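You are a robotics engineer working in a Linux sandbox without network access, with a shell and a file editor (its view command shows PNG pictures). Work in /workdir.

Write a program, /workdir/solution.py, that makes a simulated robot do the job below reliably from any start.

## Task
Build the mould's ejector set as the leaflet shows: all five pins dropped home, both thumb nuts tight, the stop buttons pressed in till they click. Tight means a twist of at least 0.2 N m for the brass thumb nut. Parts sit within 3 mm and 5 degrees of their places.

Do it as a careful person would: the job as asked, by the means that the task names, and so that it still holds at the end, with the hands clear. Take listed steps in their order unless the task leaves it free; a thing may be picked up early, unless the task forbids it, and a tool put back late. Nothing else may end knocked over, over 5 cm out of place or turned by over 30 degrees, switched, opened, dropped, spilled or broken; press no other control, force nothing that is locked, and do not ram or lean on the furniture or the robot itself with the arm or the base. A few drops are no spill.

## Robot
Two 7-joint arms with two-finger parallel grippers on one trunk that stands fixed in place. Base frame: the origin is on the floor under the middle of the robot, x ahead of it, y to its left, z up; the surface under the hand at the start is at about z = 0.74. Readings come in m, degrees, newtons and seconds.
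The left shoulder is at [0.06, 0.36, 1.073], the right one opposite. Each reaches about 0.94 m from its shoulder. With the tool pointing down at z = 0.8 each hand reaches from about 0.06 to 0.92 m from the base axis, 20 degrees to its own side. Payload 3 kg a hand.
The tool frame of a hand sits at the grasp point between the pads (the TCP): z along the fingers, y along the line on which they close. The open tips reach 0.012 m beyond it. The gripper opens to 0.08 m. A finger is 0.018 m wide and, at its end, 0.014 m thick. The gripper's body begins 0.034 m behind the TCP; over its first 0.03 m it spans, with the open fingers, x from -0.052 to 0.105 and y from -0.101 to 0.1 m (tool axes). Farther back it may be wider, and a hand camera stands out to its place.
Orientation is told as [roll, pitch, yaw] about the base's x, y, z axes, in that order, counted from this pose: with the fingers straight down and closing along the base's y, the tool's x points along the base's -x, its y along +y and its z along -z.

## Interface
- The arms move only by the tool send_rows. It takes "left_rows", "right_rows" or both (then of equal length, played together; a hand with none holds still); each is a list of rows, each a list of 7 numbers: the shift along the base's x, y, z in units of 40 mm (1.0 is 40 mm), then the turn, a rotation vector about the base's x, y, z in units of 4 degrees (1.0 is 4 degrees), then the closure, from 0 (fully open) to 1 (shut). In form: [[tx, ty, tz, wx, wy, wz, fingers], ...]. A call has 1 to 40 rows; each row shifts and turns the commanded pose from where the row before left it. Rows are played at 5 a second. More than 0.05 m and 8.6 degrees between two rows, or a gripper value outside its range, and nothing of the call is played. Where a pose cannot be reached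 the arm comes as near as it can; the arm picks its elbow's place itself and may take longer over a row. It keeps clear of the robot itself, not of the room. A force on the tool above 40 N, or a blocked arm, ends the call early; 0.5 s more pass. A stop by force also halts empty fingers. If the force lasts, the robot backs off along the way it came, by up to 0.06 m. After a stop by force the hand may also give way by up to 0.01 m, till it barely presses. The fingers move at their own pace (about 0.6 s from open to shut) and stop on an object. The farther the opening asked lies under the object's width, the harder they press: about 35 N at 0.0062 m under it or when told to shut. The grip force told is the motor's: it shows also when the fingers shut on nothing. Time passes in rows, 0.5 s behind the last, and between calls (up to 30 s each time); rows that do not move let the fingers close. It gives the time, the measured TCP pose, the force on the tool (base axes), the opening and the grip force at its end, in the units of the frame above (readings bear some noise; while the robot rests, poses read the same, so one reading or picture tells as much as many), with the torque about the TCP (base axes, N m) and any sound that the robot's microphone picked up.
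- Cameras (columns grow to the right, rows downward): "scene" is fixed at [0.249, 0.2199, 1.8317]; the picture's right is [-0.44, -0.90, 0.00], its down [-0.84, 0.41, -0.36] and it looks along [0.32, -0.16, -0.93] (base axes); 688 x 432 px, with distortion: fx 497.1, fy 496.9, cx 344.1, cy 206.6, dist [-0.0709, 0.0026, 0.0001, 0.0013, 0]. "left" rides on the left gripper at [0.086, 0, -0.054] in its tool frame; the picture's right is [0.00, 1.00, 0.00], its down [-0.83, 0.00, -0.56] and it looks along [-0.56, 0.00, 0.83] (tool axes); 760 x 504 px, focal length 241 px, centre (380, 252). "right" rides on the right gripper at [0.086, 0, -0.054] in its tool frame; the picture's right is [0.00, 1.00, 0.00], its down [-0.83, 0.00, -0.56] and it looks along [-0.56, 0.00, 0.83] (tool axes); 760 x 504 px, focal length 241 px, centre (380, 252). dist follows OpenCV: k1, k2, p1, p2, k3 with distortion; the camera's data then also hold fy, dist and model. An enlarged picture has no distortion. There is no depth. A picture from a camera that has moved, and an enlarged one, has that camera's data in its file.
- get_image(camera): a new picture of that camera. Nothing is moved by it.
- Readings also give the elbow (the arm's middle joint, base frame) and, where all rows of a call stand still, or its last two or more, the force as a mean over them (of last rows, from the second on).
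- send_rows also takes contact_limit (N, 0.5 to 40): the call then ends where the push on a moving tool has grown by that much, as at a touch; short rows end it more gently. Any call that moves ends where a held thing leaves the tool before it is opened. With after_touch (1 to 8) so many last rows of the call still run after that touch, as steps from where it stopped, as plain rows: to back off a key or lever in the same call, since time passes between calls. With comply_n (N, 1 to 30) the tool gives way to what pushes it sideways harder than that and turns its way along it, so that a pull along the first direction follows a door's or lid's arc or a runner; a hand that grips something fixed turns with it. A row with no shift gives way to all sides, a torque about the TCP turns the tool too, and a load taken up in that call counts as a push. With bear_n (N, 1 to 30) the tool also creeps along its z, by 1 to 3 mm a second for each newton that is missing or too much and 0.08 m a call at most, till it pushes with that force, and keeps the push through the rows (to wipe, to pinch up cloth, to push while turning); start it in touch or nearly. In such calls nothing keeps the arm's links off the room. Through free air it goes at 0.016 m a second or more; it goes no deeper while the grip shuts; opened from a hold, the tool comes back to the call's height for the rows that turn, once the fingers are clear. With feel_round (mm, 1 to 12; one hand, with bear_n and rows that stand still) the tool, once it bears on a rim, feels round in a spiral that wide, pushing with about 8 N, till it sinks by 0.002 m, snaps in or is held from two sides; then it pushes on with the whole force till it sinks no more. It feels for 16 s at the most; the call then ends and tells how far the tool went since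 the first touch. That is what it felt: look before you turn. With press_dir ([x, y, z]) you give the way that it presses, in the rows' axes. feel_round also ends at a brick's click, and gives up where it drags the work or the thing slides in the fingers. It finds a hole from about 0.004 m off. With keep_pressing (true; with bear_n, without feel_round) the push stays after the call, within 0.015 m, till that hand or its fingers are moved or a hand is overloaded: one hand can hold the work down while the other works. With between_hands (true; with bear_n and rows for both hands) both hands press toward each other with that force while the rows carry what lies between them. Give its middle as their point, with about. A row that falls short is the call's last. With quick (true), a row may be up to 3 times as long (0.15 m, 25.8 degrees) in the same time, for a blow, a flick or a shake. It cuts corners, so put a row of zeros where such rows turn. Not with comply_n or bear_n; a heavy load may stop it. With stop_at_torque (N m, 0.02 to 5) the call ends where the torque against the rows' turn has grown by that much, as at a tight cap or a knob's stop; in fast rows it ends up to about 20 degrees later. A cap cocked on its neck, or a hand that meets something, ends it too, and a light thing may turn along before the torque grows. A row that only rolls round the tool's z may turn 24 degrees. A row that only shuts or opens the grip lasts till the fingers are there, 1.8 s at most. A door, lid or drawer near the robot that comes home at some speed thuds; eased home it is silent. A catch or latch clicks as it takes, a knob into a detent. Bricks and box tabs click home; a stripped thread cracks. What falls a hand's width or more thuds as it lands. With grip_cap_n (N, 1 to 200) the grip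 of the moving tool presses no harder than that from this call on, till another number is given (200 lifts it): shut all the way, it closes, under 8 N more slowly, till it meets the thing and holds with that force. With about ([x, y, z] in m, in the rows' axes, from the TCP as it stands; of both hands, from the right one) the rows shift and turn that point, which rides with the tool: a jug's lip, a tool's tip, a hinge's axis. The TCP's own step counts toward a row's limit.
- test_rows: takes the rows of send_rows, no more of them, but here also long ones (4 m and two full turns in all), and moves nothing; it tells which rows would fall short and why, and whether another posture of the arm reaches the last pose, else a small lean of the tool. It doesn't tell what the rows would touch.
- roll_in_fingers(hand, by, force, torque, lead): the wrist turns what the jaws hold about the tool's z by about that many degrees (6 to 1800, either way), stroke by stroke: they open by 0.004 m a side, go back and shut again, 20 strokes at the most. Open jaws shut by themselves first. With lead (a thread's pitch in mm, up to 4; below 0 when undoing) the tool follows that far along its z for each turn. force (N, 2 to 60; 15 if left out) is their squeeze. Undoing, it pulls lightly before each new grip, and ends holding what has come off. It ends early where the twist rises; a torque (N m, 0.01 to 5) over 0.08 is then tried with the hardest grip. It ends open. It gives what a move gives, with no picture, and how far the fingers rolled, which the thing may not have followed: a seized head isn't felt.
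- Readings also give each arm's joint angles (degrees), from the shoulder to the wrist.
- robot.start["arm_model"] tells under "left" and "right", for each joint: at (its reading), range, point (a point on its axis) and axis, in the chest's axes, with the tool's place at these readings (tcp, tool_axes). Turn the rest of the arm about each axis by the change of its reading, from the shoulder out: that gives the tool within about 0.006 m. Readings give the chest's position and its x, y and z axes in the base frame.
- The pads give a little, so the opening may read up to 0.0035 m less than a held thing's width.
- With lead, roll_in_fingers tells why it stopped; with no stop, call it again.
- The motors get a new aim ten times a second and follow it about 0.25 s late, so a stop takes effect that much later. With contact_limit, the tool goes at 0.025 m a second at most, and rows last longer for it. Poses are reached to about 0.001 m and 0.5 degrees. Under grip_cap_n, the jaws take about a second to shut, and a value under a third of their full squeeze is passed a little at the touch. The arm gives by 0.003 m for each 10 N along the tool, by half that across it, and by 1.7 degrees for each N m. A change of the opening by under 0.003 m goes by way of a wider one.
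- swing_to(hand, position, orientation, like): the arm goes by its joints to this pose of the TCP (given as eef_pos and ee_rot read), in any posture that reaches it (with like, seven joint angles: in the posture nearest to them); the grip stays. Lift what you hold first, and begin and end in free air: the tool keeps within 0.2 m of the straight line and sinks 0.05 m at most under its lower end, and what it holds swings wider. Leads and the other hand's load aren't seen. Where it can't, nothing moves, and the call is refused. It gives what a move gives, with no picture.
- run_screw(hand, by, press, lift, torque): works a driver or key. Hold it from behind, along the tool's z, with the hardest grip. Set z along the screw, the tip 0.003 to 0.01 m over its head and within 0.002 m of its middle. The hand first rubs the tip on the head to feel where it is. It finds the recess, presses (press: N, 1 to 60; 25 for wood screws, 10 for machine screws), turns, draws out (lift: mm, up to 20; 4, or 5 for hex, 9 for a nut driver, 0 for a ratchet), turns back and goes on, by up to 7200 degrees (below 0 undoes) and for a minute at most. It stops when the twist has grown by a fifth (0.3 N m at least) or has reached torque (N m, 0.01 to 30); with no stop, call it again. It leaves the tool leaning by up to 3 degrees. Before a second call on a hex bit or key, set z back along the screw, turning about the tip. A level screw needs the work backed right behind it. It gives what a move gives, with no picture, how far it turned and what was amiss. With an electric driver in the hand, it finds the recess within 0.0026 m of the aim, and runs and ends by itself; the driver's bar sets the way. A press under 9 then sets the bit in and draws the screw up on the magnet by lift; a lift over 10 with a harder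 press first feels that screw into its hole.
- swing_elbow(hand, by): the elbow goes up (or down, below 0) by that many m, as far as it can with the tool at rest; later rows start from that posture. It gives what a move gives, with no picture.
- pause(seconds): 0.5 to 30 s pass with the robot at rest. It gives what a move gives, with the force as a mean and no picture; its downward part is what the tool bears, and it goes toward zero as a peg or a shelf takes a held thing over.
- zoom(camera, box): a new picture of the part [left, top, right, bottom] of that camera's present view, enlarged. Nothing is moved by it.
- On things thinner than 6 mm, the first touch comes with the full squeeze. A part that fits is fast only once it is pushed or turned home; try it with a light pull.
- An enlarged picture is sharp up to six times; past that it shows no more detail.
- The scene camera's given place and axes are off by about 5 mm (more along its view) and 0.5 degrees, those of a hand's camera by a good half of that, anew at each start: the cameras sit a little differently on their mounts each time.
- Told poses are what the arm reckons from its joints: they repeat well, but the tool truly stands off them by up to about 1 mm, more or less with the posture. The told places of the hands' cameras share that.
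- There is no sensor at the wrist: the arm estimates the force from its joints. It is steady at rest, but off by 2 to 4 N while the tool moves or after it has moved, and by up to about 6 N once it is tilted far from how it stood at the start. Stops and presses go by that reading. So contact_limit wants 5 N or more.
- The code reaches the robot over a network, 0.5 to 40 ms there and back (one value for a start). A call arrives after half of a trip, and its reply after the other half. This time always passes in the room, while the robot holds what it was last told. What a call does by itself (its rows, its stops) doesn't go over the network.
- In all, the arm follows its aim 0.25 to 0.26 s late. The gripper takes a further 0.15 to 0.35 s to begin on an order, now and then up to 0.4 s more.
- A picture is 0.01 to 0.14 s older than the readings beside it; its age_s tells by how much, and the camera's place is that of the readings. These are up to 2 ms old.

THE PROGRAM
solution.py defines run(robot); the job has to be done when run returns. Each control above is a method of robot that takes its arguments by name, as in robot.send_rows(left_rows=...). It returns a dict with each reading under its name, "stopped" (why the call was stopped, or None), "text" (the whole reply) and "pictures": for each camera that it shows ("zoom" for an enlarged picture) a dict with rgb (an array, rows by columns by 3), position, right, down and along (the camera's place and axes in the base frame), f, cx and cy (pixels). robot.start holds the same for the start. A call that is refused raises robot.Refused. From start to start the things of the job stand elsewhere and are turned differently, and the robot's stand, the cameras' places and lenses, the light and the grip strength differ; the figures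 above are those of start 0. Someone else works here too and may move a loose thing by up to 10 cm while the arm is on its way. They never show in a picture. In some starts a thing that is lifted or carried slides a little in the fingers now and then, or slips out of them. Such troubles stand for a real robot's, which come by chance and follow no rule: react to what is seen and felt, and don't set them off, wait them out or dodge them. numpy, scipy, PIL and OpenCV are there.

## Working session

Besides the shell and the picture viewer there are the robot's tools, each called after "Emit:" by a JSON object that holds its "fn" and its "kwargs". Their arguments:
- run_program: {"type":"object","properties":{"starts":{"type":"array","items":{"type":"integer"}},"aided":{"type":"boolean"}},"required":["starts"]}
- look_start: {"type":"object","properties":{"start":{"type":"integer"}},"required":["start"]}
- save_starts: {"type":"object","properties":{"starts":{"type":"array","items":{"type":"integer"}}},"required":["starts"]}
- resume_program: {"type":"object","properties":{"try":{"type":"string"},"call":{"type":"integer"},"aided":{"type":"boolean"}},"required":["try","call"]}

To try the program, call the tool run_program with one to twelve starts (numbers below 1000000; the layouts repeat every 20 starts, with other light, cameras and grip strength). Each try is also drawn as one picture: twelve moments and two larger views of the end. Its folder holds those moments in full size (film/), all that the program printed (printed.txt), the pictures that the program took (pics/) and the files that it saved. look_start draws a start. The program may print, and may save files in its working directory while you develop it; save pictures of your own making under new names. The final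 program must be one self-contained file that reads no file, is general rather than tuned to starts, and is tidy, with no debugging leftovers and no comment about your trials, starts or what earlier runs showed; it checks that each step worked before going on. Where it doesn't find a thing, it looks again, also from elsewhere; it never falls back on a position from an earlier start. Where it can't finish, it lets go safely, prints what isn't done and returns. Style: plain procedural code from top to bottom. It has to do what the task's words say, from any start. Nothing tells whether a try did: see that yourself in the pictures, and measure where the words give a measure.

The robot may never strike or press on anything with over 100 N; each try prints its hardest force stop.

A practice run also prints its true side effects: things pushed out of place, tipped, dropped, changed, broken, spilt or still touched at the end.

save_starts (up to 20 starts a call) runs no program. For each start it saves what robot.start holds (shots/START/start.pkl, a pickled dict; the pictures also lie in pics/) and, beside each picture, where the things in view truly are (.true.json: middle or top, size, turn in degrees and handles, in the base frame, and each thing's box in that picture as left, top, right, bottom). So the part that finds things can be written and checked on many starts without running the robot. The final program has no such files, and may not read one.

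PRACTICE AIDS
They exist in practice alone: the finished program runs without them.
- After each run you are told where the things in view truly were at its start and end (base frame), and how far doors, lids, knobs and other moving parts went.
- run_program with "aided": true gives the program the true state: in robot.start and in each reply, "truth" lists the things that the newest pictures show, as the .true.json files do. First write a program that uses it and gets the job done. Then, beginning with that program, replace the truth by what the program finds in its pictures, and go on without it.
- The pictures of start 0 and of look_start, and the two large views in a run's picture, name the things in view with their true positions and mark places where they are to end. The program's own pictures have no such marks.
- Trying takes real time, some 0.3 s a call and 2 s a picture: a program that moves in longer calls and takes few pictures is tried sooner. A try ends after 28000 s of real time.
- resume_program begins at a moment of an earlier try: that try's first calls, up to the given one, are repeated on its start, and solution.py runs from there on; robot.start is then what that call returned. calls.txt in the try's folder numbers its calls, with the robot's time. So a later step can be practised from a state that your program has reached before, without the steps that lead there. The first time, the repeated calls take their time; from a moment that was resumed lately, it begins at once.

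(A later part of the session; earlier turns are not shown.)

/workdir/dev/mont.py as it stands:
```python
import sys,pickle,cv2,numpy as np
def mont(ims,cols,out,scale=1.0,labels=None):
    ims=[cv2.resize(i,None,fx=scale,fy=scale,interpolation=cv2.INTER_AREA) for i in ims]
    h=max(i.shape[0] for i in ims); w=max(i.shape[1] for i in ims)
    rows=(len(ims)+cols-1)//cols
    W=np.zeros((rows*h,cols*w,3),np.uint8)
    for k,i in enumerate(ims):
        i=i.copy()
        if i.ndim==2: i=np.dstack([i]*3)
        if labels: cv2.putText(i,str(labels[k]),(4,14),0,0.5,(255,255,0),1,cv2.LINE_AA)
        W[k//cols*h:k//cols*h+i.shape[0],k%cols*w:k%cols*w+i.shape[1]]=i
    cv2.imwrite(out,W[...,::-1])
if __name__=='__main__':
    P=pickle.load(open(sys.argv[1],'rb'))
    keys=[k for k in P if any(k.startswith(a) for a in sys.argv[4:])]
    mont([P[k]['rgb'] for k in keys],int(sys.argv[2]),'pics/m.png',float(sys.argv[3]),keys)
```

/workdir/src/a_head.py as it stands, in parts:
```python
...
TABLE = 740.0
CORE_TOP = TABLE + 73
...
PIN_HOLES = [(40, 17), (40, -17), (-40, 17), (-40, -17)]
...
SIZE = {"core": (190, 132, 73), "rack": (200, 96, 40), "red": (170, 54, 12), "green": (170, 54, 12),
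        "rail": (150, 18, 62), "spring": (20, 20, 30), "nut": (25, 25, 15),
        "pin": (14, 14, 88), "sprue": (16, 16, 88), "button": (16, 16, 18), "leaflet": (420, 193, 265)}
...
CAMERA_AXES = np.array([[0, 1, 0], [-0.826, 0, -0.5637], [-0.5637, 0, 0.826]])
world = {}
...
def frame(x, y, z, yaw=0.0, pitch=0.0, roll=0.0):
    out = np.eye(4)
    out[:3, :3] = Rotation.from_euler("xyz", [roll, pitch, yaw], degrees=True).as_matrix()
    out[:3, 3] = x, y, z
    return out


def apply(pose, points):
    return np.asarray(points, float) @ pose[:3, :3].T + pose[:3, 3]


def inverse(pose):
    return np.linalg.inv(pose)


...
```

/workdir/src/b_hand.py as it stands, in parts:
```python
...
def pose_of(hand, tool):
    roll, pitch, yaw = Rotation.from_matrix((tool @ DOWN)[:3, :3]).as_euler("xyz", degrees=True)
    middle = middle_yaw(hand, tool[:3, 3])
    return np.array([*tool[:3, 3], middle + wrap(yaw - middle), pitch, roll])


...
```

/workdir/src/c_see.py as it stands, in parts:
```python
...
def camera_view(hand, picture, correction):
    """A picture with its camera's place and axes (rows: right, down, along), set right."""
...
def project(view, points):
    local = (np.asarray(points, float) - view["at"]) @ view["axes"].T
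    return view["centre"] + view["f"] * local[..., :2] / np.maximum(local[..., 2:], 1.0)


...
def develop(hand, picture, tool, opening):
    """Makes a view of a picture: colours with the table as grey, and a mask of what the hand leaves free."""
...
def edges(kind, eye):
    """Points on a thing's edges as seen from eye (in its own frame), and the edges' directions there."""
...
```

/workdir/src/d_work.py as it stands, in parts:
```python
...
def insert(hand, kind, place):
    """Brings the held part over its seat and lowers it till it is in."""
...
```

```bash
    turn = inverse(lowest) @ tool @ held["grip"]

    def tool_at(goal, rise):
        return pose_of(hand, goal @ frame(0, 0, rise) @ turn @ inverse(held["grip"]))

    spot = tool_at(seat(place), handling["entry"] + 12)
    if kind not in ROUND:
        side = -np.sign(tool[:2, 1] @ (tool[:2, 3] - (200, 0)))
        aside = (-55, 0, 0) if kind == "red" else (-30, 75 * side, 0)
        spot = raised(pose_of(hand, tool_of(spot) @ frame(*aside)), spot[2] + 35)
    travel(hand, spot)
    goal = aim(hand, kind, place)
    if kind not in ROUND:
        travel(hand, tool_at(goal, handling["entry"] + 12))
    for attempt, (dx, dy) in enumerate([(0, 0), (0, 0), (0.7, 0), (-0.7, 0), (0, 0.7), (0, -0.7), (1.4, 0), (-1.4, 0)]):
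        measure_grip(hand)
        if attempt == 1 and kind in ROUND:
            goal = aim(hand, kind, place)
        nudge = [*(tool_now(hand)[:2, :2] @ (dx, dy)), 0, 0, 0, 0]
        start, end = tool_at(goal, handling["entry"] + 3) + nudge, tool_at(goal, handling["drop"]) + nudge
        glide(hand, start)
        settle(hand, start, held["grip"][:3, 3])
        now = pose_now(hand)
        glide(hand, raised(now, end[2] - (0 if kind in ("pin", "sprue") else 3)), step=4, contact_limit=8)
        short = pose_now(hand)[2] - end[2]
        print("   short", round(short, 1), world["reading"]["stopped"])
        if short < {"button": 6, "nut": 2.5}.get(kind, 3):
            return goal
        glide(hand, raised(pose_now(hand), start[2] + 6), step=12)
    raise Trouble("the %s does not go in" % kind)


def let_go(hand, kind):
    world["held"] = None
    set_opening(hand, HANDLING[kind]["loose"])
    now = pose_now(hand)
    glide(hand, raised(now, now[2] + 40), step=12)


def tighten(hand, goal):
    """Runs the nut that the hand holds on its stud down, and turns it tight."""
    robot, held = world["robot"], world["held"]
    world["held"] = None
    if abs(pose_now(hand)[4]) > 3:
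        let_go(hand, "nut")
        upright = grasps("nut")[0][0]
        target = pose_of(hand, best_turn(hand, "nut", goal @ frame(0, 0, 6), upright, 36, obstacles(), pose_now(hand)[3])[1])
        travel(hand, raised(target, target[2] + 20))
        settle(hand, raised(target, target[2] + 20))
        glide(hand, target, step=4, contact_limit=8)
    for _ in range(4):
        world["reading"] = robot.roll_in_fingers(hand=hand, by=1800, force=15, torque=0.07, lead=1.0)
        print("   roll", pose_now(hand).round(1), world["reading"].get("fingers rolled"), world["reading"]["stopped"])
        if "twist" in world["reading"]["text"]:
            break
    for torque in (0.3, 0.3, 0.22):
        set_opening(hand, 36)
        now = pose_now(hand)
        start = np.array([*goal[:2, 3], goal[2, 3] + 16, middle_yaw(hand, now) + 40, 0, 0])
        glide(hand, start)
        settle(hand, start)
        set_opening(hand, 0)
        ended = glide(hand, pose_now(hand) - (0, 0, 0, 70, 0, 0), turn=2, stop_at_torque=torque)
        print("   twist", torque, (start - pose_now(hand)).round(1), world["reading"]["stopped"], world["reading"][hand + "_ft_torque"])
        if not ended:
            return


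def press(hand):
    for force in (12, 20, 30):
        stay(hand, 10, bear_n=force)
        print("   press", force, pose_now(hand).round(1), [l for l in world["reading"]["text"].split("\n") if not l.startswith(("left", "right", "chest"))])
        if "click" in world["reading"]["text"]:
            break


def build(kind, place):
    for _ in range(6):
        try:
            hand = fetch(kind, seat(place))
            goal = insert(hand, kind, place)
            if kind == "nut":
                tighten(hand, goal)
            if kind == "button":
                press(hand)
            let_go(hand, kind)
            world["built"].append((kind, place))
            if kind not in ("spring",):
                travel(hand, raised(pose_now(hand), CORE_TOP + 150))
                look(hand, around("red", seat((0, 0, RED_TOP)), 45))
            return
        except Mishap as mishap:
            print("Trying again:", mishap)
            if world["held"]:
                raise Trouble(mishap)
    raise Trouble("the %s could not be put in" % kind)


def start(robot):
    world.clear()
    world.update(robot=robot, reading=robot.start, held=None, busy="right", built=[], balance={},
                 things={kind: [] for kind in SIZE}, racked={kind: list(slots) for kind, slots in RACK_SLOTS.items()},
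                 closure={hand: 0.0 for hand in HANDS}, correction={hand: np.zeros(6) for hand in HANDS})


def run(robot):
    start(robot)
    try:
        survey()
        for hand in ("left", "right"):
            calibrate(hand)
        for kind, place in STEPS:
            build(kind, place)
    except (Trouble, Mishap) as trouble:
        print("Not done:", trouble)
    park(world["busy"])
E
cat > src/z_dev.py <<'E'


# ================= development harness
import pickle as _pk, time as _time, traceback as _tb, copy as _copy
np.set_printoptions(precision=2, suppress=True, linewidth=170)
_L = {"n": 0, "log": [], "snap": {}}
class _Robot:
    def __init__(s, r): s.r = r; s.start = r.start; s.Refused = r.Refused
    def __getattr__(s, name):
        def call(**k):
            _L["n"] += 1
            out = getattr(s.r, name)(**k)
            extra = [l for l in out["text"].split("\n") if not l.startswith(("left", "right", "chest", "clock")) and l.strip()]
            if name in ("send_rows", "roll_in_fingers") and extra and not (len(extra) == 1 and "contact_limit" in k and "touch" in extra[0]):
                print("      #%d" % _L["n"], name, " | ".join(extra)[:260])
            _L["log"].append(("call", _L["n"], name, {a: b for a, b in k.items() if "rows" not in a}, {a: b for a, b in out.items() if a not in ("pictures", "arm_model")}))
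            return out
        return call
_develop = develop
def develop(hand, picture, tool, opening):
    v = _develop(hand, picture, tool, opening); v["n"] = _L["n"]
    _L["log"].append(("view", _L["n"], hand, {k: x for k, x in picture.items() if k != "rgb"}, tool, opening, world["correction"][hand].copy(), world["balance"][hand]))
    return v
_fit = fit
def fit(view, kind, pose, spans, about=None, hidden=()):
    t = _time.process_time(); out, share = _fit(view, kind, pose, spans, about, hidden)
    A = pose if about is None else about
    D = inverse(A) @ out @ inverse(pose) @ A
    if kind != "hole":
        print("    fit #%d %s%s" % (view["n"], kind, "" if about is None else " held"), D[:3, 3], Rotation.from_matrix(D[:3, :3]).as_euler("xyz", degrees=True), "share %.2f" % share, out[:3, 3].round(1), "%.1fs" % (_time.process_time() - t))
    _L["log"].append(("fit", view["n"], kind, pose, spans, about, hidden, out, share))
    return out, share
_calibrate = calibrate
def calibrate(hand):
    s = _calibrate(hand); print("calibrate", hand, s.x, "rms %.2f" % np.sqrt((s.fun[6:] ** 2).mean()), len(s.fun[6:]) // 2); return s
_survey = survey
def survey(*a, **k):
    _survey(*a, **k); print("survey #%d" % _L["n"], {k: [(*p[:2, 3].round().astype(int).tolist(), round(heading(p))) for p in v] for k, v in world["things"].items() if v})
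_build = build
def build(kind, place):
    _L["snap"][_L["n"]] = _copy.deepcopy({k: v for k, v in world.items() if k not in ("robot", "reading")})
    print("== %s %s  #%d t=%.0f" % (kind, place, _L["n"], world["reading"]["clock"])); return _build(kind, place)
_fetch = fetch
def fetch(*a, **k):
    h = _fetch(*a, **k); print("   got #%d" % _L["n"], h, pose_now(h).round(1), "w %.1f" % opening_now(h)); return h
_run = run
_RESUME = None
def run(robot):
    global start, survey, calibrate, STEPS
    if _RESUME:
        _start, _s, _c = start, survey, calibrate
        def start(r):
            _start(r); world.update(_pk.loads(_RESUME[1])); _L["n"] = _RESUME[0]
        def survey(*a, **k):
            globals()["survey"] = _s
        def calibrate(h): pass
        STEPS = [s for s in STEPS if s not in _pk.loads(_RESUME[1])["built"]]
    try:
        _run(_Robot(robot))
    except Exception:
        print(_tb.format_exc())
    finally:
        _pk.dump(_L, open("log.pkl", "wb"))
    print("calls", _L["n"], "cpu %.0f" % _time.process_time())
E
cat > dev/mk.py <<'E'
"""mk.py [final | RUN CALL]: writes solution.py from src/"""
import glob,sys,pickle
fs=sorted(glob.glob('/workdir/src/[a-y]_*.py'))
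s=''.join(open(f).read() for f in fs)
if sys.argv[1:]!=['final']:
    z=open('/workdir/src/z_dev.py').read()
    if len(sys.argv)>2:
        L=pickle.load(open(f'/workdir/runs/{sys.argv[1]}/log.pkl','rb')); n=int(sys.argv[2])
        z=z.replace('_RESUME = None','_RESUME = (%d, %r)'%(n,pickle.dumps(L['snap'][n])))
    s+=z
open('/workdir/solution.py','w').write(s)
compile(s,'solution.py','exec')
E
python3 dev/mk.py; python3 -m pyflakes solution.py 2>/dev/null; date
```

```text
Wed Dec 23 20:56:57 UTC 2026
```

Emit:
{"fn": "run_program", "kwargs": {"starts": [0]}}

```text
start 0: the program ran to its end; ended at 354 s after 275 calls; force stops 0; side effects: mould pin2 is still touched; picture: runs/018_start0/film.png
truly, at the start (base frame, m): mould core plate middle [0.511, 0.082, 0.803], turned 122.0 degrees; ejector pin middle [0.566, -0.092, 0.79], turned -81.0 degrees; ejector pin middle [0.573, -0.142, 0.79], turned -81.0 degrees; ejector pin middle [0.581, -0.191, 0.79], turned -81.0 degrees; ejector pin middle [0.588, -0.241, 0.79], turned -81.0 degrees; bronze sprue pin middle [0.518, -0.115, 0.79], turned -81.0 degrees; die spring middle [0.683, -0.048, 0.755], turned 60.0 degrees; spacer rail middle [0.503, 0.483, 0.771], turned -62.0 degrees; die spring middle [0.703, -0.101, 0.755], turned -18.0 degrees; spacer rail middle [0.715, 0.192, 0.771], turned -27.0 degrees; red retainer plate middle [0.498, 0.258, 0.757], turned -8.0 degrees; green back plate middle [0.682, 0.388, 0.746], turned 94.0 degrees; brass thumb nut middle [0.724, 0.082, 0.747], turned -55.0 degrees; black stop button middle [0.528, -0.179, 0.78], turned -81.0 degrees; brass thumb nut middle [0.666, -0.326, 0.747], turned -84.0 degrees; black stop button middle [0.536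, -0.233, 0.78], turned -81.0 degrees
truly, at the end (base frame, m): mould core plate middle [0.511, 0.082, 0.803], turned 122.0 degrees; ejector pin middle [0.476, 0.107, 0.809], turned -137.0 degrees; ejector pin middle [0.504, 0.125, 0.812], turned -75.0 degrees; ejector pin middle [0.428, 0.52, 1.051], turned 42.0 degrees; ejector pin middle [0.588, -0.241, 0.79], turned -81.0 degrees; bronze sprue pin middle [0.518, -0.115, 0.79], turned -81.0 degrees; die spring middle [0.491, 0.138, 0.828], turned 61.0 degrees; spacer rail middle [0.503, 0.483, 0.771], turned -62.0 degrees; die spring middle [0.567, 0.018, 0.828], turned -14.0 degrees; spacer rail middle [0.715, 0.192, 0.771], turned -27.0 degrees; red retainer plate middle [0.51, 0.081, 0.86], turned -58.0 degrees; green back plate middle [0.682, 0.388, 0.746], turned 94.0 degrees; brass thumb nut middle [0.724, 0.082, 0.747], turned -55.0 degrees; black stop button middle [0.528, -0.179, 0.78], turned -81.0 degrees; brass thumb nut middle [0.666, -0.326, 0.747], turned -84.0 degrees; black stop button middle [0.536, -0.233, 0.78], turned -81.0 degrees
ot
   short 44.3 stopped in row 6 (left hand): the force on the tool changed by as much as was asked; the commanded pose now lies on the row's line, as far along as the tool got
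    fit #242 pin held [ 2.08  0.08 -7.18] [ 0.54  5.67 -0.01] share 0.59 [520.8  45.8 869.6] 0.3s
      #249 send_rows stopped in row 3 (left hand): the force on the tool changed by as much as was asked; the commanded pose now lies on the row's line, as far along as the tool got
   short 56.4 stopped in row 3 (left hand): the force on the tool changed by as much as was asked; the commanded pose now lies on the row's line, as far along as the tool got
    fit #251 pin held [0.47 0.04 6.87] [-0.99  2.54  0.01] share 0.56 [518.5  38.8 855.4] 0.3s
      #254 send_rows stopped in row 5 (left hand): the force on the tool changed by as much as was asked; the commanded pose now lies on the row's line, as far along as the tool got
   short 49.4 stopped in row 5 (left hand): the force on the tool changed by as much as was asked; the commanded pose now lies on the row's line, as far along as the tool got
    fit #256 pin held [-1.71 -0.08 -0.46] [ 0.32 -8.56  0.01] share 0.79 [510.   24.7 863.3] 0.3s
      #260 send_rows stopped in row 6 (left hand): the force on the tool changed by as much as was asked; the commanded pose now lies on the row's line, as far along as the tool got
   short 44.7 stopped in row 6 (left hand): the force on the tool changed by as much as was asked; the commanded pose now lies on the row's line, as far along as the tool got
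    fit #262 pin held [ 1.37  0.02 -6.51] [ 0.56  5.84 -0.01] share 0.60 [519.5  45.5 867.9] 0.3s
      #264 send_rows stopped in row 5 (left hand): the force on the tool changed by as much as was asked; the commanded pose now lies on the row's line, as far along as the tool got
   short 51.2 stopped in row 5 (left hand): the force on the tool changed by as much as was asked; the commanded pose now lies on the row's line, as far along as the tool got
    fit #266 pin held [-4.81 -0.02 10.71] [-0.66  3.9   0.01] share 0.67 [517.6  36.9 851.4] 0.3s
      #273 send_rows stopped in row 6 (left hand): the force on the tool changed by as much as was asked; the commanded pose now lies on the row's line, as far along as the tool got
   short 45.9 stopped in row 6 (left hand): the force on the tool changed by as much as was asked; the commanded pose now lies on the row's line, as far along as the tool got
Not done: the pin does not go in
calls 275 cpu 27
```

```bash
cd /workdir; cut -c1-200 runs/018_start0/printed.txt | head -70
cat > dev/show.py <<'E'
"""show.py RUN cols scale n1 n2 ... : pictures by call number with the fits drawn"""
import pickle,sys,glob,cv2,numpy as np
sys.path.insert(0,'/workdir/dev')
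from mont import mont
exec(''.join(open(f).read() for f in sorted(glob.glob('/workdir/src/[a-y]_*.py'))))
np.set_printoptions(precision=2,suppress=True,linewidth=170)
def load(run): return pickle.load(open(f'/workdir/runs/{run}/log.pkl','rb'))
def getview(run,L,n,corr=None):
    _,_,hand,pic,tool,op,c,bal=[e for e in L['log'] if e[0]=='view' and e[1]==n][0]
    f=glob.glob(f'/workdir/runs/{run}/pics/{n:03d}_*.png')[0]
    pic=dict(pic,rgb=cv2.imread(f)[...,::-1].copy())
    world.setdefault('correction',{})[hand]=c if corr is None else corr; world.setdefault('balance',{})[hand]=bal
    world.setdefault('things',{k:[] for k in SIZE})
    return develop(hand,pic,tool,op)
def draw(im,v,kind,pose,col,r=1):
    P,_=edges(kind,apply(inverse(pose),v['at']))
    for q in project(v,apply(pose,P)): cv2.circle(im,(int((q[0]-.5)*8),int((q[1]-.5)*8)),int(8*r),col,-1,cv2.LINE_AA,3)
if __name__=='__main__':
    run=sys.argv[1]; L=load(run); ims=[]; ns=list(map(int,sys.argv[4:]))
    for n in ns:
        v=getview(run,L,n); im=v['raw']['rgb'].copy()
        for e in L['log']:
            if e[0]=='fit' and e[1]==n:
                draw(im,v,e[2],e[3],(255,255,0)); draw(im,v,e[2],e[7],(0,255,255),1.5)
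        ims.append(im)
    mont(ims,int(sys.argv[2]),'/workdir/pics/m.png',float(sys.argv[3]),ns)
E
```

```text
    fit #3 rack [12.06  1.35  0.  ] [0.   0.   0.06] share 0.84 [ 553.1 -162.   740. ] 0.2s
    fit #8 rack [ 2.5   2.86 -0.  ] [0.  0.  0.1] share 0.97 [ 555.  -171.6  740. ] 0.2s
    fit #10 rack [-12.48   1.99   0.  ] [0.   0.   0.03] share 0.95 [ 554.  -173.1  740. ] 0.2s
survey #10 {'core': [(511, 85, 122)], 'rack': [(554, -173, -81)], 'red': [(499, 257, 172)], 'green': [(682, 391, 94)], 'rail': [(504, 484, -62), (713, 199, -27)], 'spring': [(683, -50, 0), (704, -103,
calibrate left [ -3.1    0.54  -5.     0.1    0.03   0.   510.64  80.96 122.2 ] rms 0.45 20
calibrate right [ -0.35  -1.41  -0.44  -0.03   0.57  -0.66 511.36  82.8  123.24] rms 0.32 20
== spring (70, 0, 813.0)  #28 t=65
    fit #30 spring [ 1.15 -0.32  0.  ] [0. 0. 0.] share 0.48 [683.8 -47.2 740. ] 0.1s
    fit #32 spring [ 0.87 -0.6   0.  ] [0. 0. 0.] share 0.49 [684.6 -47.8 740. ] 0.1s
   got #37 right [684.9 -48.1 792.5 160.    0.2   0.1] w 19.1
    fit #39 core [-0.1  -1.22 -0.59] [0. 0. 0.] share 0.90 [512.4  83.4 739.4] 0.4s
    fit #40 spring held [-6.48  0.51  5.12] [-0.36 -5.65 -0.  ] share 0.56 [463.7 144.3 873.7] 0.3s
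      #47 send_rows stopped in row 4 (right hand): the force on the tool changed by as much as was asked; the commanded pose now lies on the row's line, as far along as the tool got
   short 48.9 stopped in row 4 (right hand): the force on the tool changed by as much as was asked; the commanded pose now lies on the row's line, as far along as the tool got
    fit #49 spring held [-4.77 -0.22  3.73] [-1.29  1.28  0.  ] share 0.58 [470.1 143.2 869.8] 0.3s
    fit #50 core [-0.59 -0.95 -0.57] [ 0.    0.   -0.02] share 0.89 [512.5  82.8 739.4] 0.3s
      #57 send_rows stopped in row 6 (right hand): the force on the tool changed by as much as was asked; the commanded pose now lies on the row's line, as far along as the tool got
   short 44.3 stopped in row 6 (right hand): the force on the tool changed by as much as was asked; the commanded pose now lies on the row's line, as far along as the tool got
    fit #59 spring held [-10.6    0.54   0.25] [ 0.05  7.19 -0.04] share 0.56 [468.9 142.3 871.9] 0.3s
   short -2.4 None
== spring (-70, 0, 813.0)  #69 t=112
    fit #71 spring [1.32 0.33 0.  ] [0. 0. 0.] share 0.58 [ 704.1 -100.3  740. ] 0.1s
    fit #73 spring [ 0.11 -0.04  0.  ] [0. 0. 0.] share 0.61 [ 704.2 -100.3  740. ] 0.2s
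   got #79 right [ 704.5 -100.4  792.5  160.3    0.1   -0.2] w 19.4
    fit #81 core [ 0.07  1.5  -0.43] [ 0.    0.   -0.01] share 0.77 [510.1  82.  739.6] 0.5s
    fit #82 spring held [-4.99 -0.09  1.73] [0.04 6.36 0.01] share 0.52 [547.6  26.1 876.8] 0.2s
      #84 send_rows stopped in row 9 (right hand): the force on the tool changed by as much as was asked; the commanded pose now lies on the row's line, as far along as the tool got
   short 30.0 stopped in row 9 (right hand): the force on the tool changed by as much as was asked; the commanded pose now lies on the row's line, as far along as the tool got
    fit #86 spring held [-6.11  0.3   3.59] [-0.46 -0.24  0.01] share 0.60 [542.   24.4 873.5] 0.3s
    fit #87 core [ 0.02  1.43 -0.18] [ 0.    0.   -0.02] share 0.67 [510.2  82.  739.8] 0.3s
      #89 send_rows stopped in row 4 (right hand): the force on the tool changed by as much as was asked; the commanded pose now lies on the row's line, as far along as the tool got
   short 48.6 stopped in row 4 (right hand): the force on the tool changed by as much as was asked; the commanded pose now lies on the row's line, as far along as the tool got
    fit #91 spring held [-12.88   0.09   6.51] [ 0.14  0.29 -0.02] share 0.62 [535.9  27.4 869.5] 0.3s
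   short -3.9 None
== red (0, 0, 843.0)  #101 t=151
    fit #104 red [ 0.13 -1.42  0.  ] [0.   0.   0.05] share 0.66 [498.1 256.5 740. ] 0.3s
    fit #106 red [ 0.45 -0.14  0.  ] [ 0.    0.   -0.07] share 0.36 [497.7 256.7 740. ] 0.2s
   got #111 left [497.4 256.1 795.3 -98.2 -12.1   0.3] w 59.4
    fit #113 core [-0.75  2.51 -1.49] [ 0.    0.   -0.86] share 0.63 [509.7  80.8 738.5] 0.3s
    fit #115 red held [-1.28  0.05  1.39] [ 0.36 -0.09  0.02] share 0.74 [508.4  81.  875.3] 0.3s
      #118 send_rows stopped in row 9 (left hand): the force on the tool changed by as much as was asked; the commanded pose now lies on the row's line, as far along as the tool got
   short 0.1 stopped in row 9 (left hand): the force on the tool changed by as much as was asked; the commanded pose now lies on the row's line, as far along as the tool got
== pin (40, 17, 767.0)  #123 t=187
    fit #125 rack [-2.27 -0.52  0.  ] [0.   0.   0.01] share 0.81 [ 553.1 -170.9  740. ] 0.3s
    fit #127 pin [-0.04 -1.41  0.  ] [ 0.  0. -0.] share 0.42 [564.9 -93.1 746. ] 0.1s
   got #132 left [ 564.8  -93.3  867.7 -131.2   -0.1    0. ] w 7.2
    fit #134 red [-0.59  2.89 -0.75] [ 0.    0.   -0.82] share 0.43 [509.3  80.7 842.3] 0.3s
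    fit #135 pin held [2.02 0.39 0.64] [ 0.56  4.19 -0.01] share 0.60 [482.7 107.6 866. ] 0.2s
      #141 send_rows stopped in row 3 (left hand): the force on the tool changed by as much as was asked; the commanded pose now lies on the row's line, as far along as the tool got
   short 55.5 stopped in row 3 (left hand): the force on the tool changed by as much as was asked; the commanded pose now lies on the row's line, as far along as the tool got
    fit #143 pin held [-4.37 -0.1   1.84] [-0.89 -3.57  0.  ] share 1.00 [464.4 104.3 861.3] 0.3s
    fit #144 red [-0.39  3.08 -0.62] [ 0.    0.   -0.78] share 0.38 [509.   80.8 842.4] 0.3s
   short 0.0 None
== pin (40, -17, 767.0)  #154 t=222
    fit #156 rack [ 11.7  -16.81   0.  ] [ 0.    0.   -0.27] share 0.78 [ 552.8 -171.6  740. ] 0.2s
    fit #156 rack [-0.  0.  0.] [0. 0. 0.] share 0.78 [ 552.8 -171.6  740. ] 0.2s
    fit #158 pin [-0.93 -0.74  0.  ] [0. 0. 0.] share 0.43 [ 572.8 -142.2  746. ] 0.1s
   got #166 left [ 572.8 -142.2  867.  -130.8    0.    -0.1] w 7.2
    fit #168 red [-1.4   2.96  0.09] [ 0.    0.   -0.93] share 0.46 [509.6  80.  843.1] 0.3s
    fit #169 pin held [ 2.89 -0.1   0.32] [ 0.03  5.59 -0.  ] share 0.61 [507.6 133.9 867.8] 0.2s
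      #176 send_rows stopped in row 3 (left hand): the force on the tool changed by as much as was asked; the commanded pose now lies on the row's line, as far along as the tool got
   short 57.5 stopped in row 3 (left hand): the force on the tool changed by as much as was asked; the commanded pose now lies on the row's line, as far along as the tool got
    fit #178 pin held [-2.08 -0.05  8.48] [ 0.09  5.97 -0.02] share 0.47 [505.2 127.7 856.6] 0.3s
    fit #179 red [-1.58  2.7  -0.35] [ 0.    0.   -1.59] share 0.40 [510.   80.  842.6] 0.3s
      #186 send_rows stopped in row 5 (left hand): the force on the tool changed by as much as was asked; the commanded pose now lies on the row's line, as far along as the tool got
   short 49.4 stopped in row 5 (left hand): the force on the tool changed by as much as was asked; the commanded pose now lies on the row's line, as far along as the tool got
    fit #188 pin held [ 0.55 -0.09  0.3 ] [ 0.   -3.09  0.  ] share 0.52 [501.6 119.8 862.9] 0.3s
      #194 send_rows stopped in row 5 (left hand): the force on the tool changed by as much as was asked; the commanded pose now lies on the row's line, as far along as the tool got
   short 49.2 stopped in row 5 (left hand): the force on the tool changed by as much as was asked; the commanded pose now lies on the row's line, as far along as the tool got
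    fit #196 pin held [ 7.45  0.27 -4.86] [ 0.03  1.86 -0.01] share 0.47 [509.  133.5 867. ] 0.3s
```

```bash
cd /workdir; ls runs/018_start0/pics | grep png | tr '\n' ' ' | cut -c1-400; python3 dev/show.py 018_start0 4 0.63 13 15 17 19 30 32 40 49 82 106 115 127 134 135 143 169
```

```text
000_left.png 000_right.png 000_scene.png 004_left.png 006_left.png 010_right.png 013_right.png 017_zoom.png 020_zoom.png 023_zoom.png 025_zoom.png 029_zoom.png 032_zoom.png 035_zoom.png 037_zoom.png 040_zoom.png 042_zoom.png 051_zoom.png 052_zoom.png 062_zoom.png 063_zoom.png 074_zoom.png 089_zoom.png 091_zoom.png 101_zoom.png 102_zoom.png 106_zoom.png 107_zoom.png 112_zoom.png 128_zoom.png 130_zoTraceback (most recent call last):
  File "/workdir/dev/show.py", line 21, in <module>
    v=getview(run,L,n); im=v['raw']['rgb'].copy()
  File "/workdir/dev/show.py", line 10, in getview
    f=glob.glob(f'/workdir/runs/{run}/pics/{n:03d}_*.png')[0]
      ~~~~~~~~~~~~~~~~~~~~~~~~~~~~~~~~~~~~~~~~~~~~~~~~~~~~^^^
IndexError: list index out of range
```

View /workdir/pics/m.png

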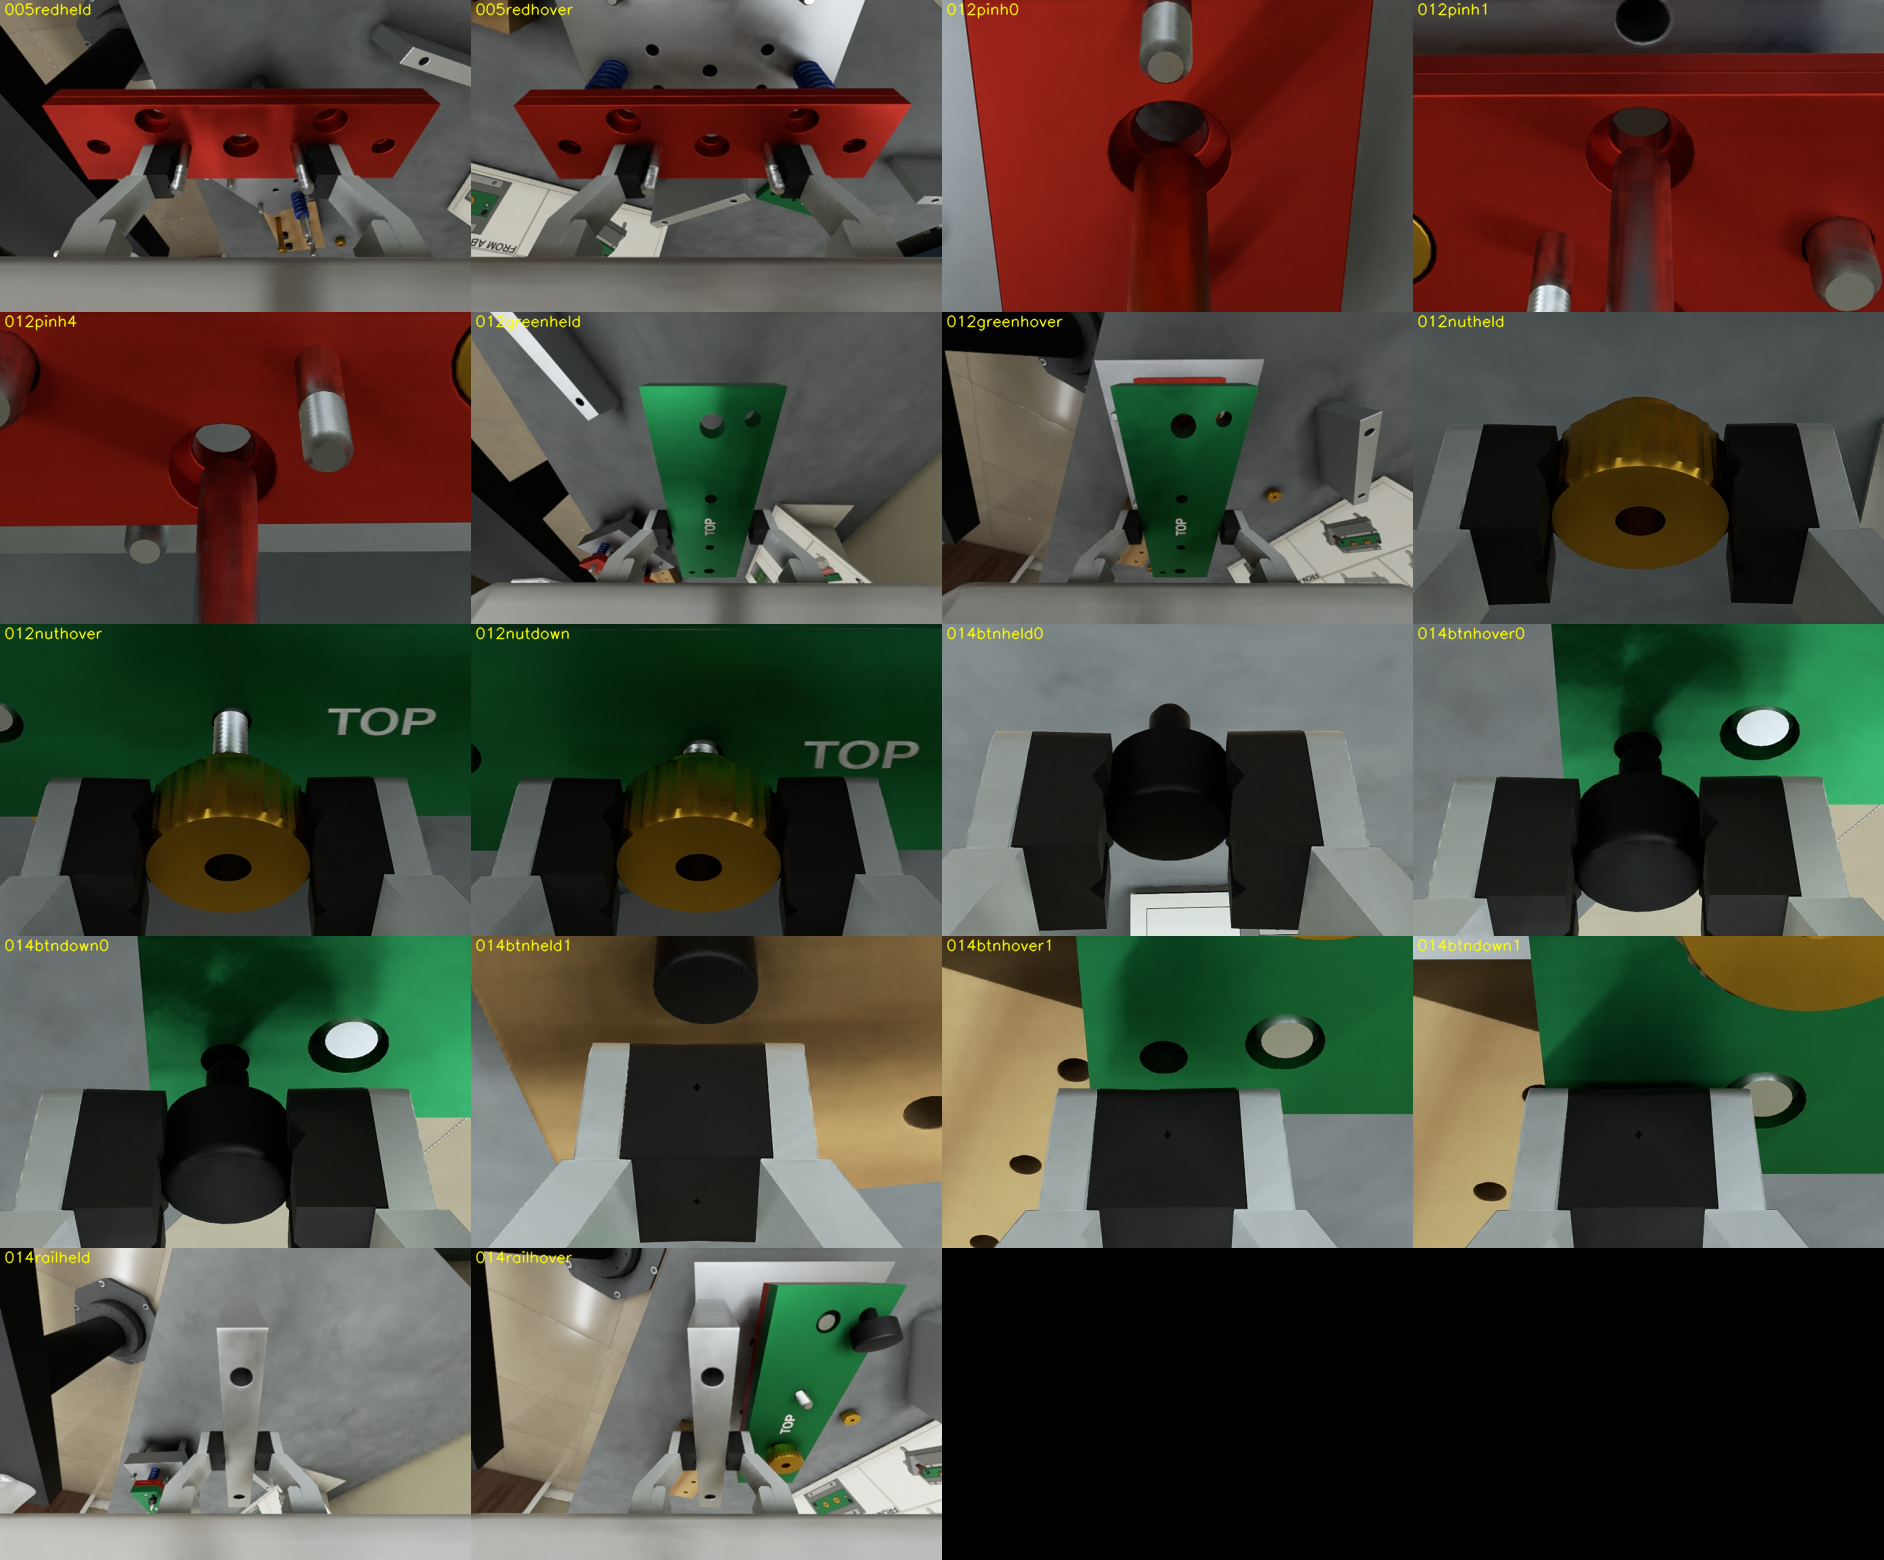

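```bash
cd /workdir; head -22 runs/018_start0/calls.txt | cut -c1-100 | tr '\n' ';'; tail -2 runs/018_start0/calls.txt; python3 - <<'E'
s=open('dev/show.py').read()
s=s.replace("""    f=glob.glob(f'/workdir/runs/{run}/pics/{n:03d}_*.png')[0]
""","""    fs=sorted((f for f in glob.glob(f'/workdir/runs/{run}/pics/*.png') if not f.split('/')[-1].startswith('000_')),key=lambda f:int(f.split('/')[-1].split('_')[0]))
    order=[e[1] for e in L['log'] if e[0]=='call' and e[2] in('zoom','get_image')]
    f=fs[len(fs)-len(order)+order.index(n)]
""")
open('dev/show.py','w').write(s)
E
python3 - <<'E'
import pickle
L=pickle.load(open('/workdir/runs/018_start0/log.pkl','rb'))
print([e[1] for e in L['log'] if e[0]=='view'][:14])
E
rm pics/m.png; python3 dev/show.py 018_start0 4 0.63 30 32 40 49 82 106 115 127 134 135 143 169
```

```text
1 3.0 s send_rows;2 5.3 s send_rows;3 5.3 s get_image;4 7.9 s send_rows;5 7.9 s get_image;6 10.6 s send_rows;7 14.3 s send_rows;8 14.3 s get_image;9 17.1 s send_rows;10 17.1 s get_image;11 23.5 s send_rows;12 27.6 s send_rows;13 27.6 s zoom;14 32.0 s send_rows;15 32.0 s zoom;16 37.3 s send_rows;17 37.3 s zoom;18 41.4 s send_rows;19 41.4 s zoom;20 46.4 s send_rows;21 51.1 s send_rows;22 51.1 s zoom;274 348.6 s send_rows
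275 353.5 s send_rows
[3, 5, 8, 10, 13, 15, 17, 19, 22, 24, 26, 28, 30, 32]
```

View /workdir/pics/m.png

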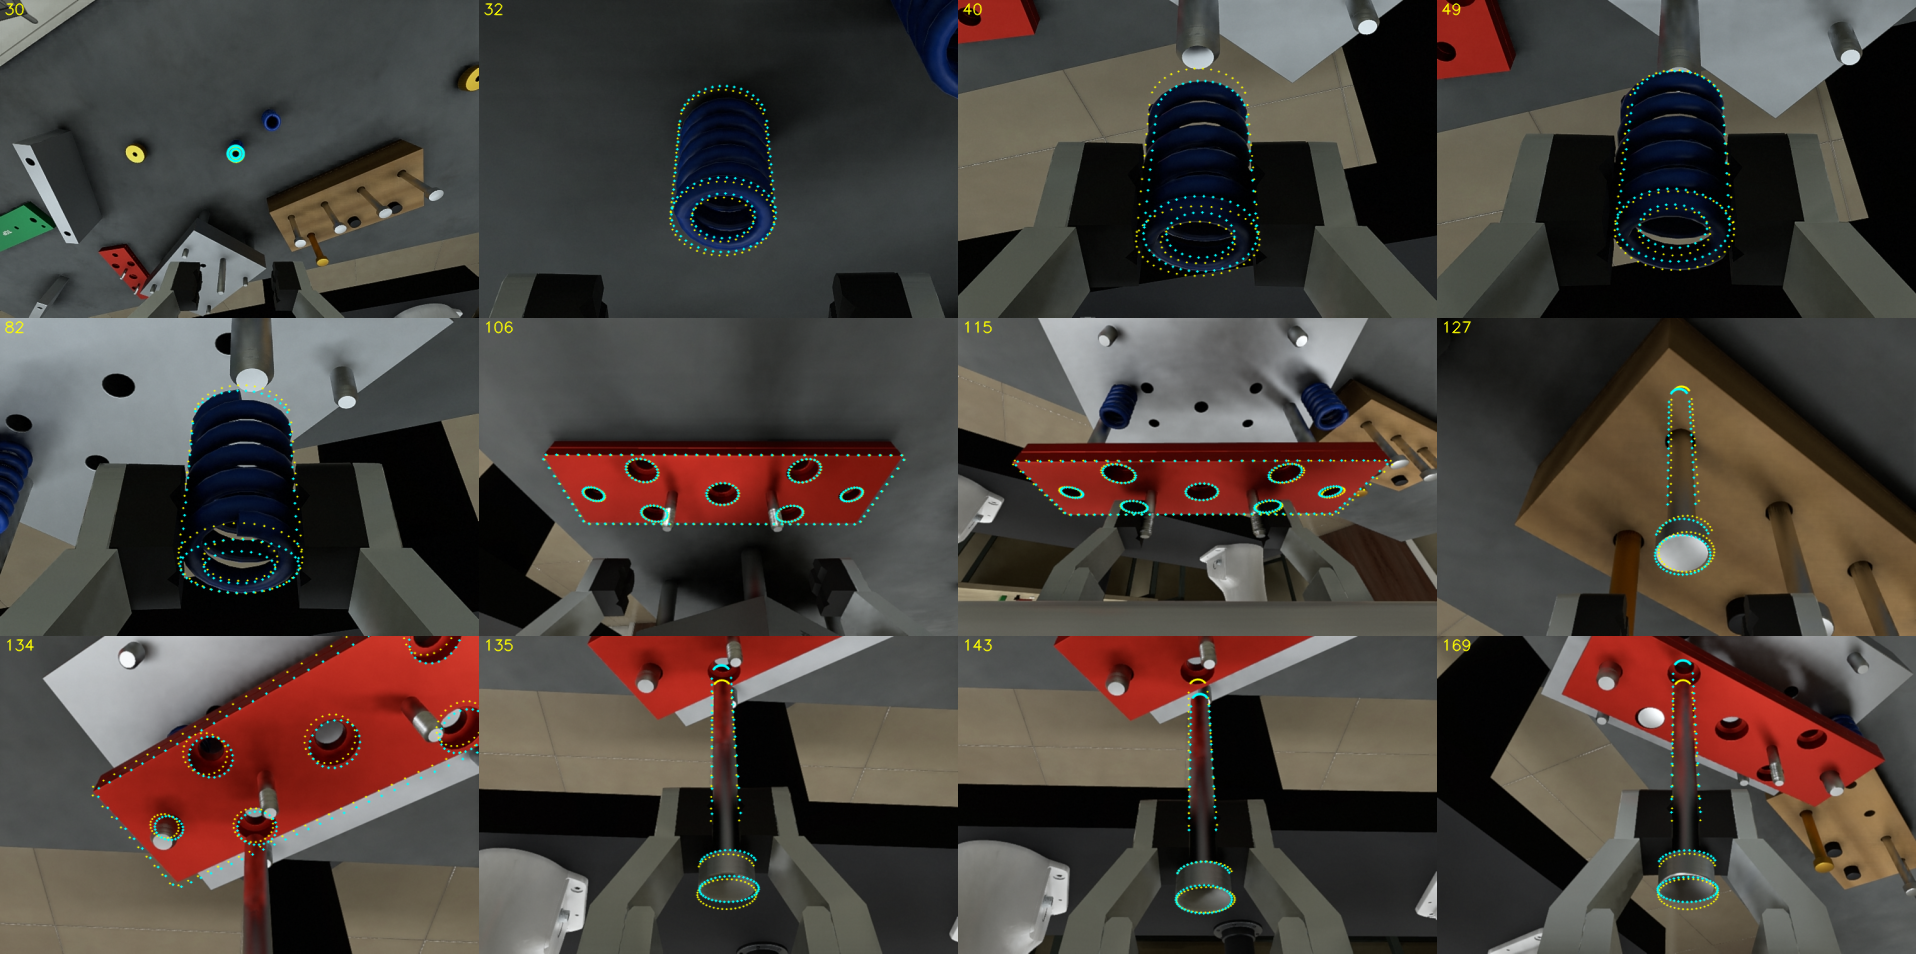

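```bash
cd /workdir; cat > dev/t2.py <<'E'
import sys; sys.path.insert(0,'dev')
from show import *
run='018_start0'; L=load(run)
holes = np.array([(x, y, CORE_TOP - TABLE) for x, y in PIN_HOLES + [(0, 0)]], float)
for hand,ns in (('left',[13,15,17,19]),('right',[22,24,26,28])):
    S=[]
    for n in ns:
        v=getview(run,L,n)
        T=v['tool']; print(n,'cam in tool',apply(inverse(T),v['at']),(v['axes']@T[:3,:3]-CAMERA_AXES).ravel()*57.3,v['raw']['age_s'],pose_of(hand,T))
        core=frame(511.46,82.66,740,122.15)
        fs=[e for e in L['log'] if e[0]=='fit' and e[1]==n]
        for e in fs:
            l=apply(inverse(core),e[7][:3,3]); h=holes[np.argmin(np.linalg.norm(holes-l,axis=1))]
            S.append((v,h,project(v,e[7][:3,3]),e[8]))
    def misses(values):
        found = [0.02 * values[:3], 0.2 * values[3:6]]
        for view, hole, pixel,_ in S:
            point = apply(frame(values[6], values[7], TABLE, values[8]), hole)
            seen = project(camera_view(hand, view["raw"], values[:6]), point)
            found.append((seen - pixel) * np.linalg.norm(point - view["at"]) / view["f"])
        return np.concatenate(found)
    s=least_squares(misses,np.r_[np.zeros(6),511,82,122],loss='soft_l1',f_scale=0.2); print(s.x)
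    print(s.fun[6:].reshape(-1,10)); print(np.array([x[3] for x in S]).reshape(-1,5))
E
python3 dev/t2.py; python3 dev/show.py 018_start0 4 0.63 13 15 17 19 22 24 26 28
```

```text
13 cam in tool [ 85.64  -0.2  -53.4 ] [ 0.05 -0.   -0.02  0.01  0.03 -0.01 -0.01  0.04 -0.01] 0.05 [ 510.4   84.8 1023.  -106.3    0.2    0.1]
15 cam in tool [ 86.38   0.64 -53.85] [ 0.06 -0.   -0.07 -0.06  0.01  0.09  0.09  0.09  0.06] 0.051 [ 512.9   78.9  923.4 -191.8   -0.1   -0.1]
17 cam in tool [ 86.16  -0.41 -53.4 ] [ 0.1  -0.    0.08 -0.06  0.13  0.09  0.09 -0.    0.06] 0.024 [509.4  79.2 923.1 -37.    0.   -0.1]
19 cam in tool [ 86.74  -0.44 -53.75] [ 0.06 -0.   -0.01 -0.1   0.05  0.15  0.15  0.04  0.1 ] 0.045 [ 511.6   83.1 1003.2   38.8   -0.3   -0.1]
[ -3.1    0.54  -5.     0.1    0.03   0.   510.64  80.96 122.2 ]
[[ 0.16 -0.42  0.04  0.6  -0.2  -0.11  0.18 -0.27 -0.53  0.19]
 [ 0.12 -0.1  -0.1  -0.37  1.38 -0.04 -0.04  0.05 -0.05  0.31]
 [-0.31  0.06  0.87 -0.15 -0.87  1.12 -0.58 -0.52  0.24  0.05]
 [-0.   -0.09 -0.08  0.05  0.12  0.37 -0.17  0.76  0.66 -0.23]]
[[0.38 0.38 0.38 0.38 0.5 ]
 [0.33 0.33 0.38 0.42 0.5 ]
 [0.42 0.29 0.38 0.   0.54]
 [0.42 0.42 0.46 0.46 0.46]]
22 cam in tool [ 86.1   -0.01 -54.35] [ 0.09 -0.    0.01 -0.08  0.08  0.12  0.12  0.04  0.08] 0.04 [ 510.3   80.7 1022.2   59.1    0.1    0.2]
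24 cam in tool [ 86.44   0.45 -54.3 ] [ 0.03 -0.    0.11 -0.07  0.09  0.11  0.11 -0.07  0.07] 0.024 [514.   82.9 924.  -25.5  -0.2  -0. ]
26 cam in tool [ 85.85  -0.59 -54.4 ] [ 0.09 -0.   -0.08 -0.08  0.03  0.11  0.11  0.12  0.08] 0.024 [511.8  80.2 922.5 129.3   0.    0.1]
28 cam in tool [ 86.45  -0.37 -54.65] [ 0.1  -0.    0.01 -0.03  0.09  0.04  0.04  0.05  0.03] 0.032 [ 511.9   85.8 1002.5  204.6    0.1   -0.1]
[ -0.35  -1.41  -0.44  -0.03   0.57  -0.66 511.36  82.8  123.24]
[[ 0.11 -0.16  0.26  0.42 -0.08  0.01 -0.1  -0.02  0.1   0.97]
 [ 0.01  0.32 -0.17  0.23  0.09 -0.25  0.04 -0.34 -0.66  0.11]
 [ 0.09 -0.34 -0.14  0.29  0.08 -0.15  0.03 -0.12  0.87  0.07]
 [-0.16 -0.2  -0.15 -0.13  0.11 -0.02 -0.17 -0.1   0.03  0.91]]
[[0.54 0.54 0.54 0.5  0.38]
 [0.67 0.5  0.5  0.42 0.42]
 [0.46 0.5  0.75 0.75 0.38]
 [0.67 0.75 0.71 0.83 0.46]]
```

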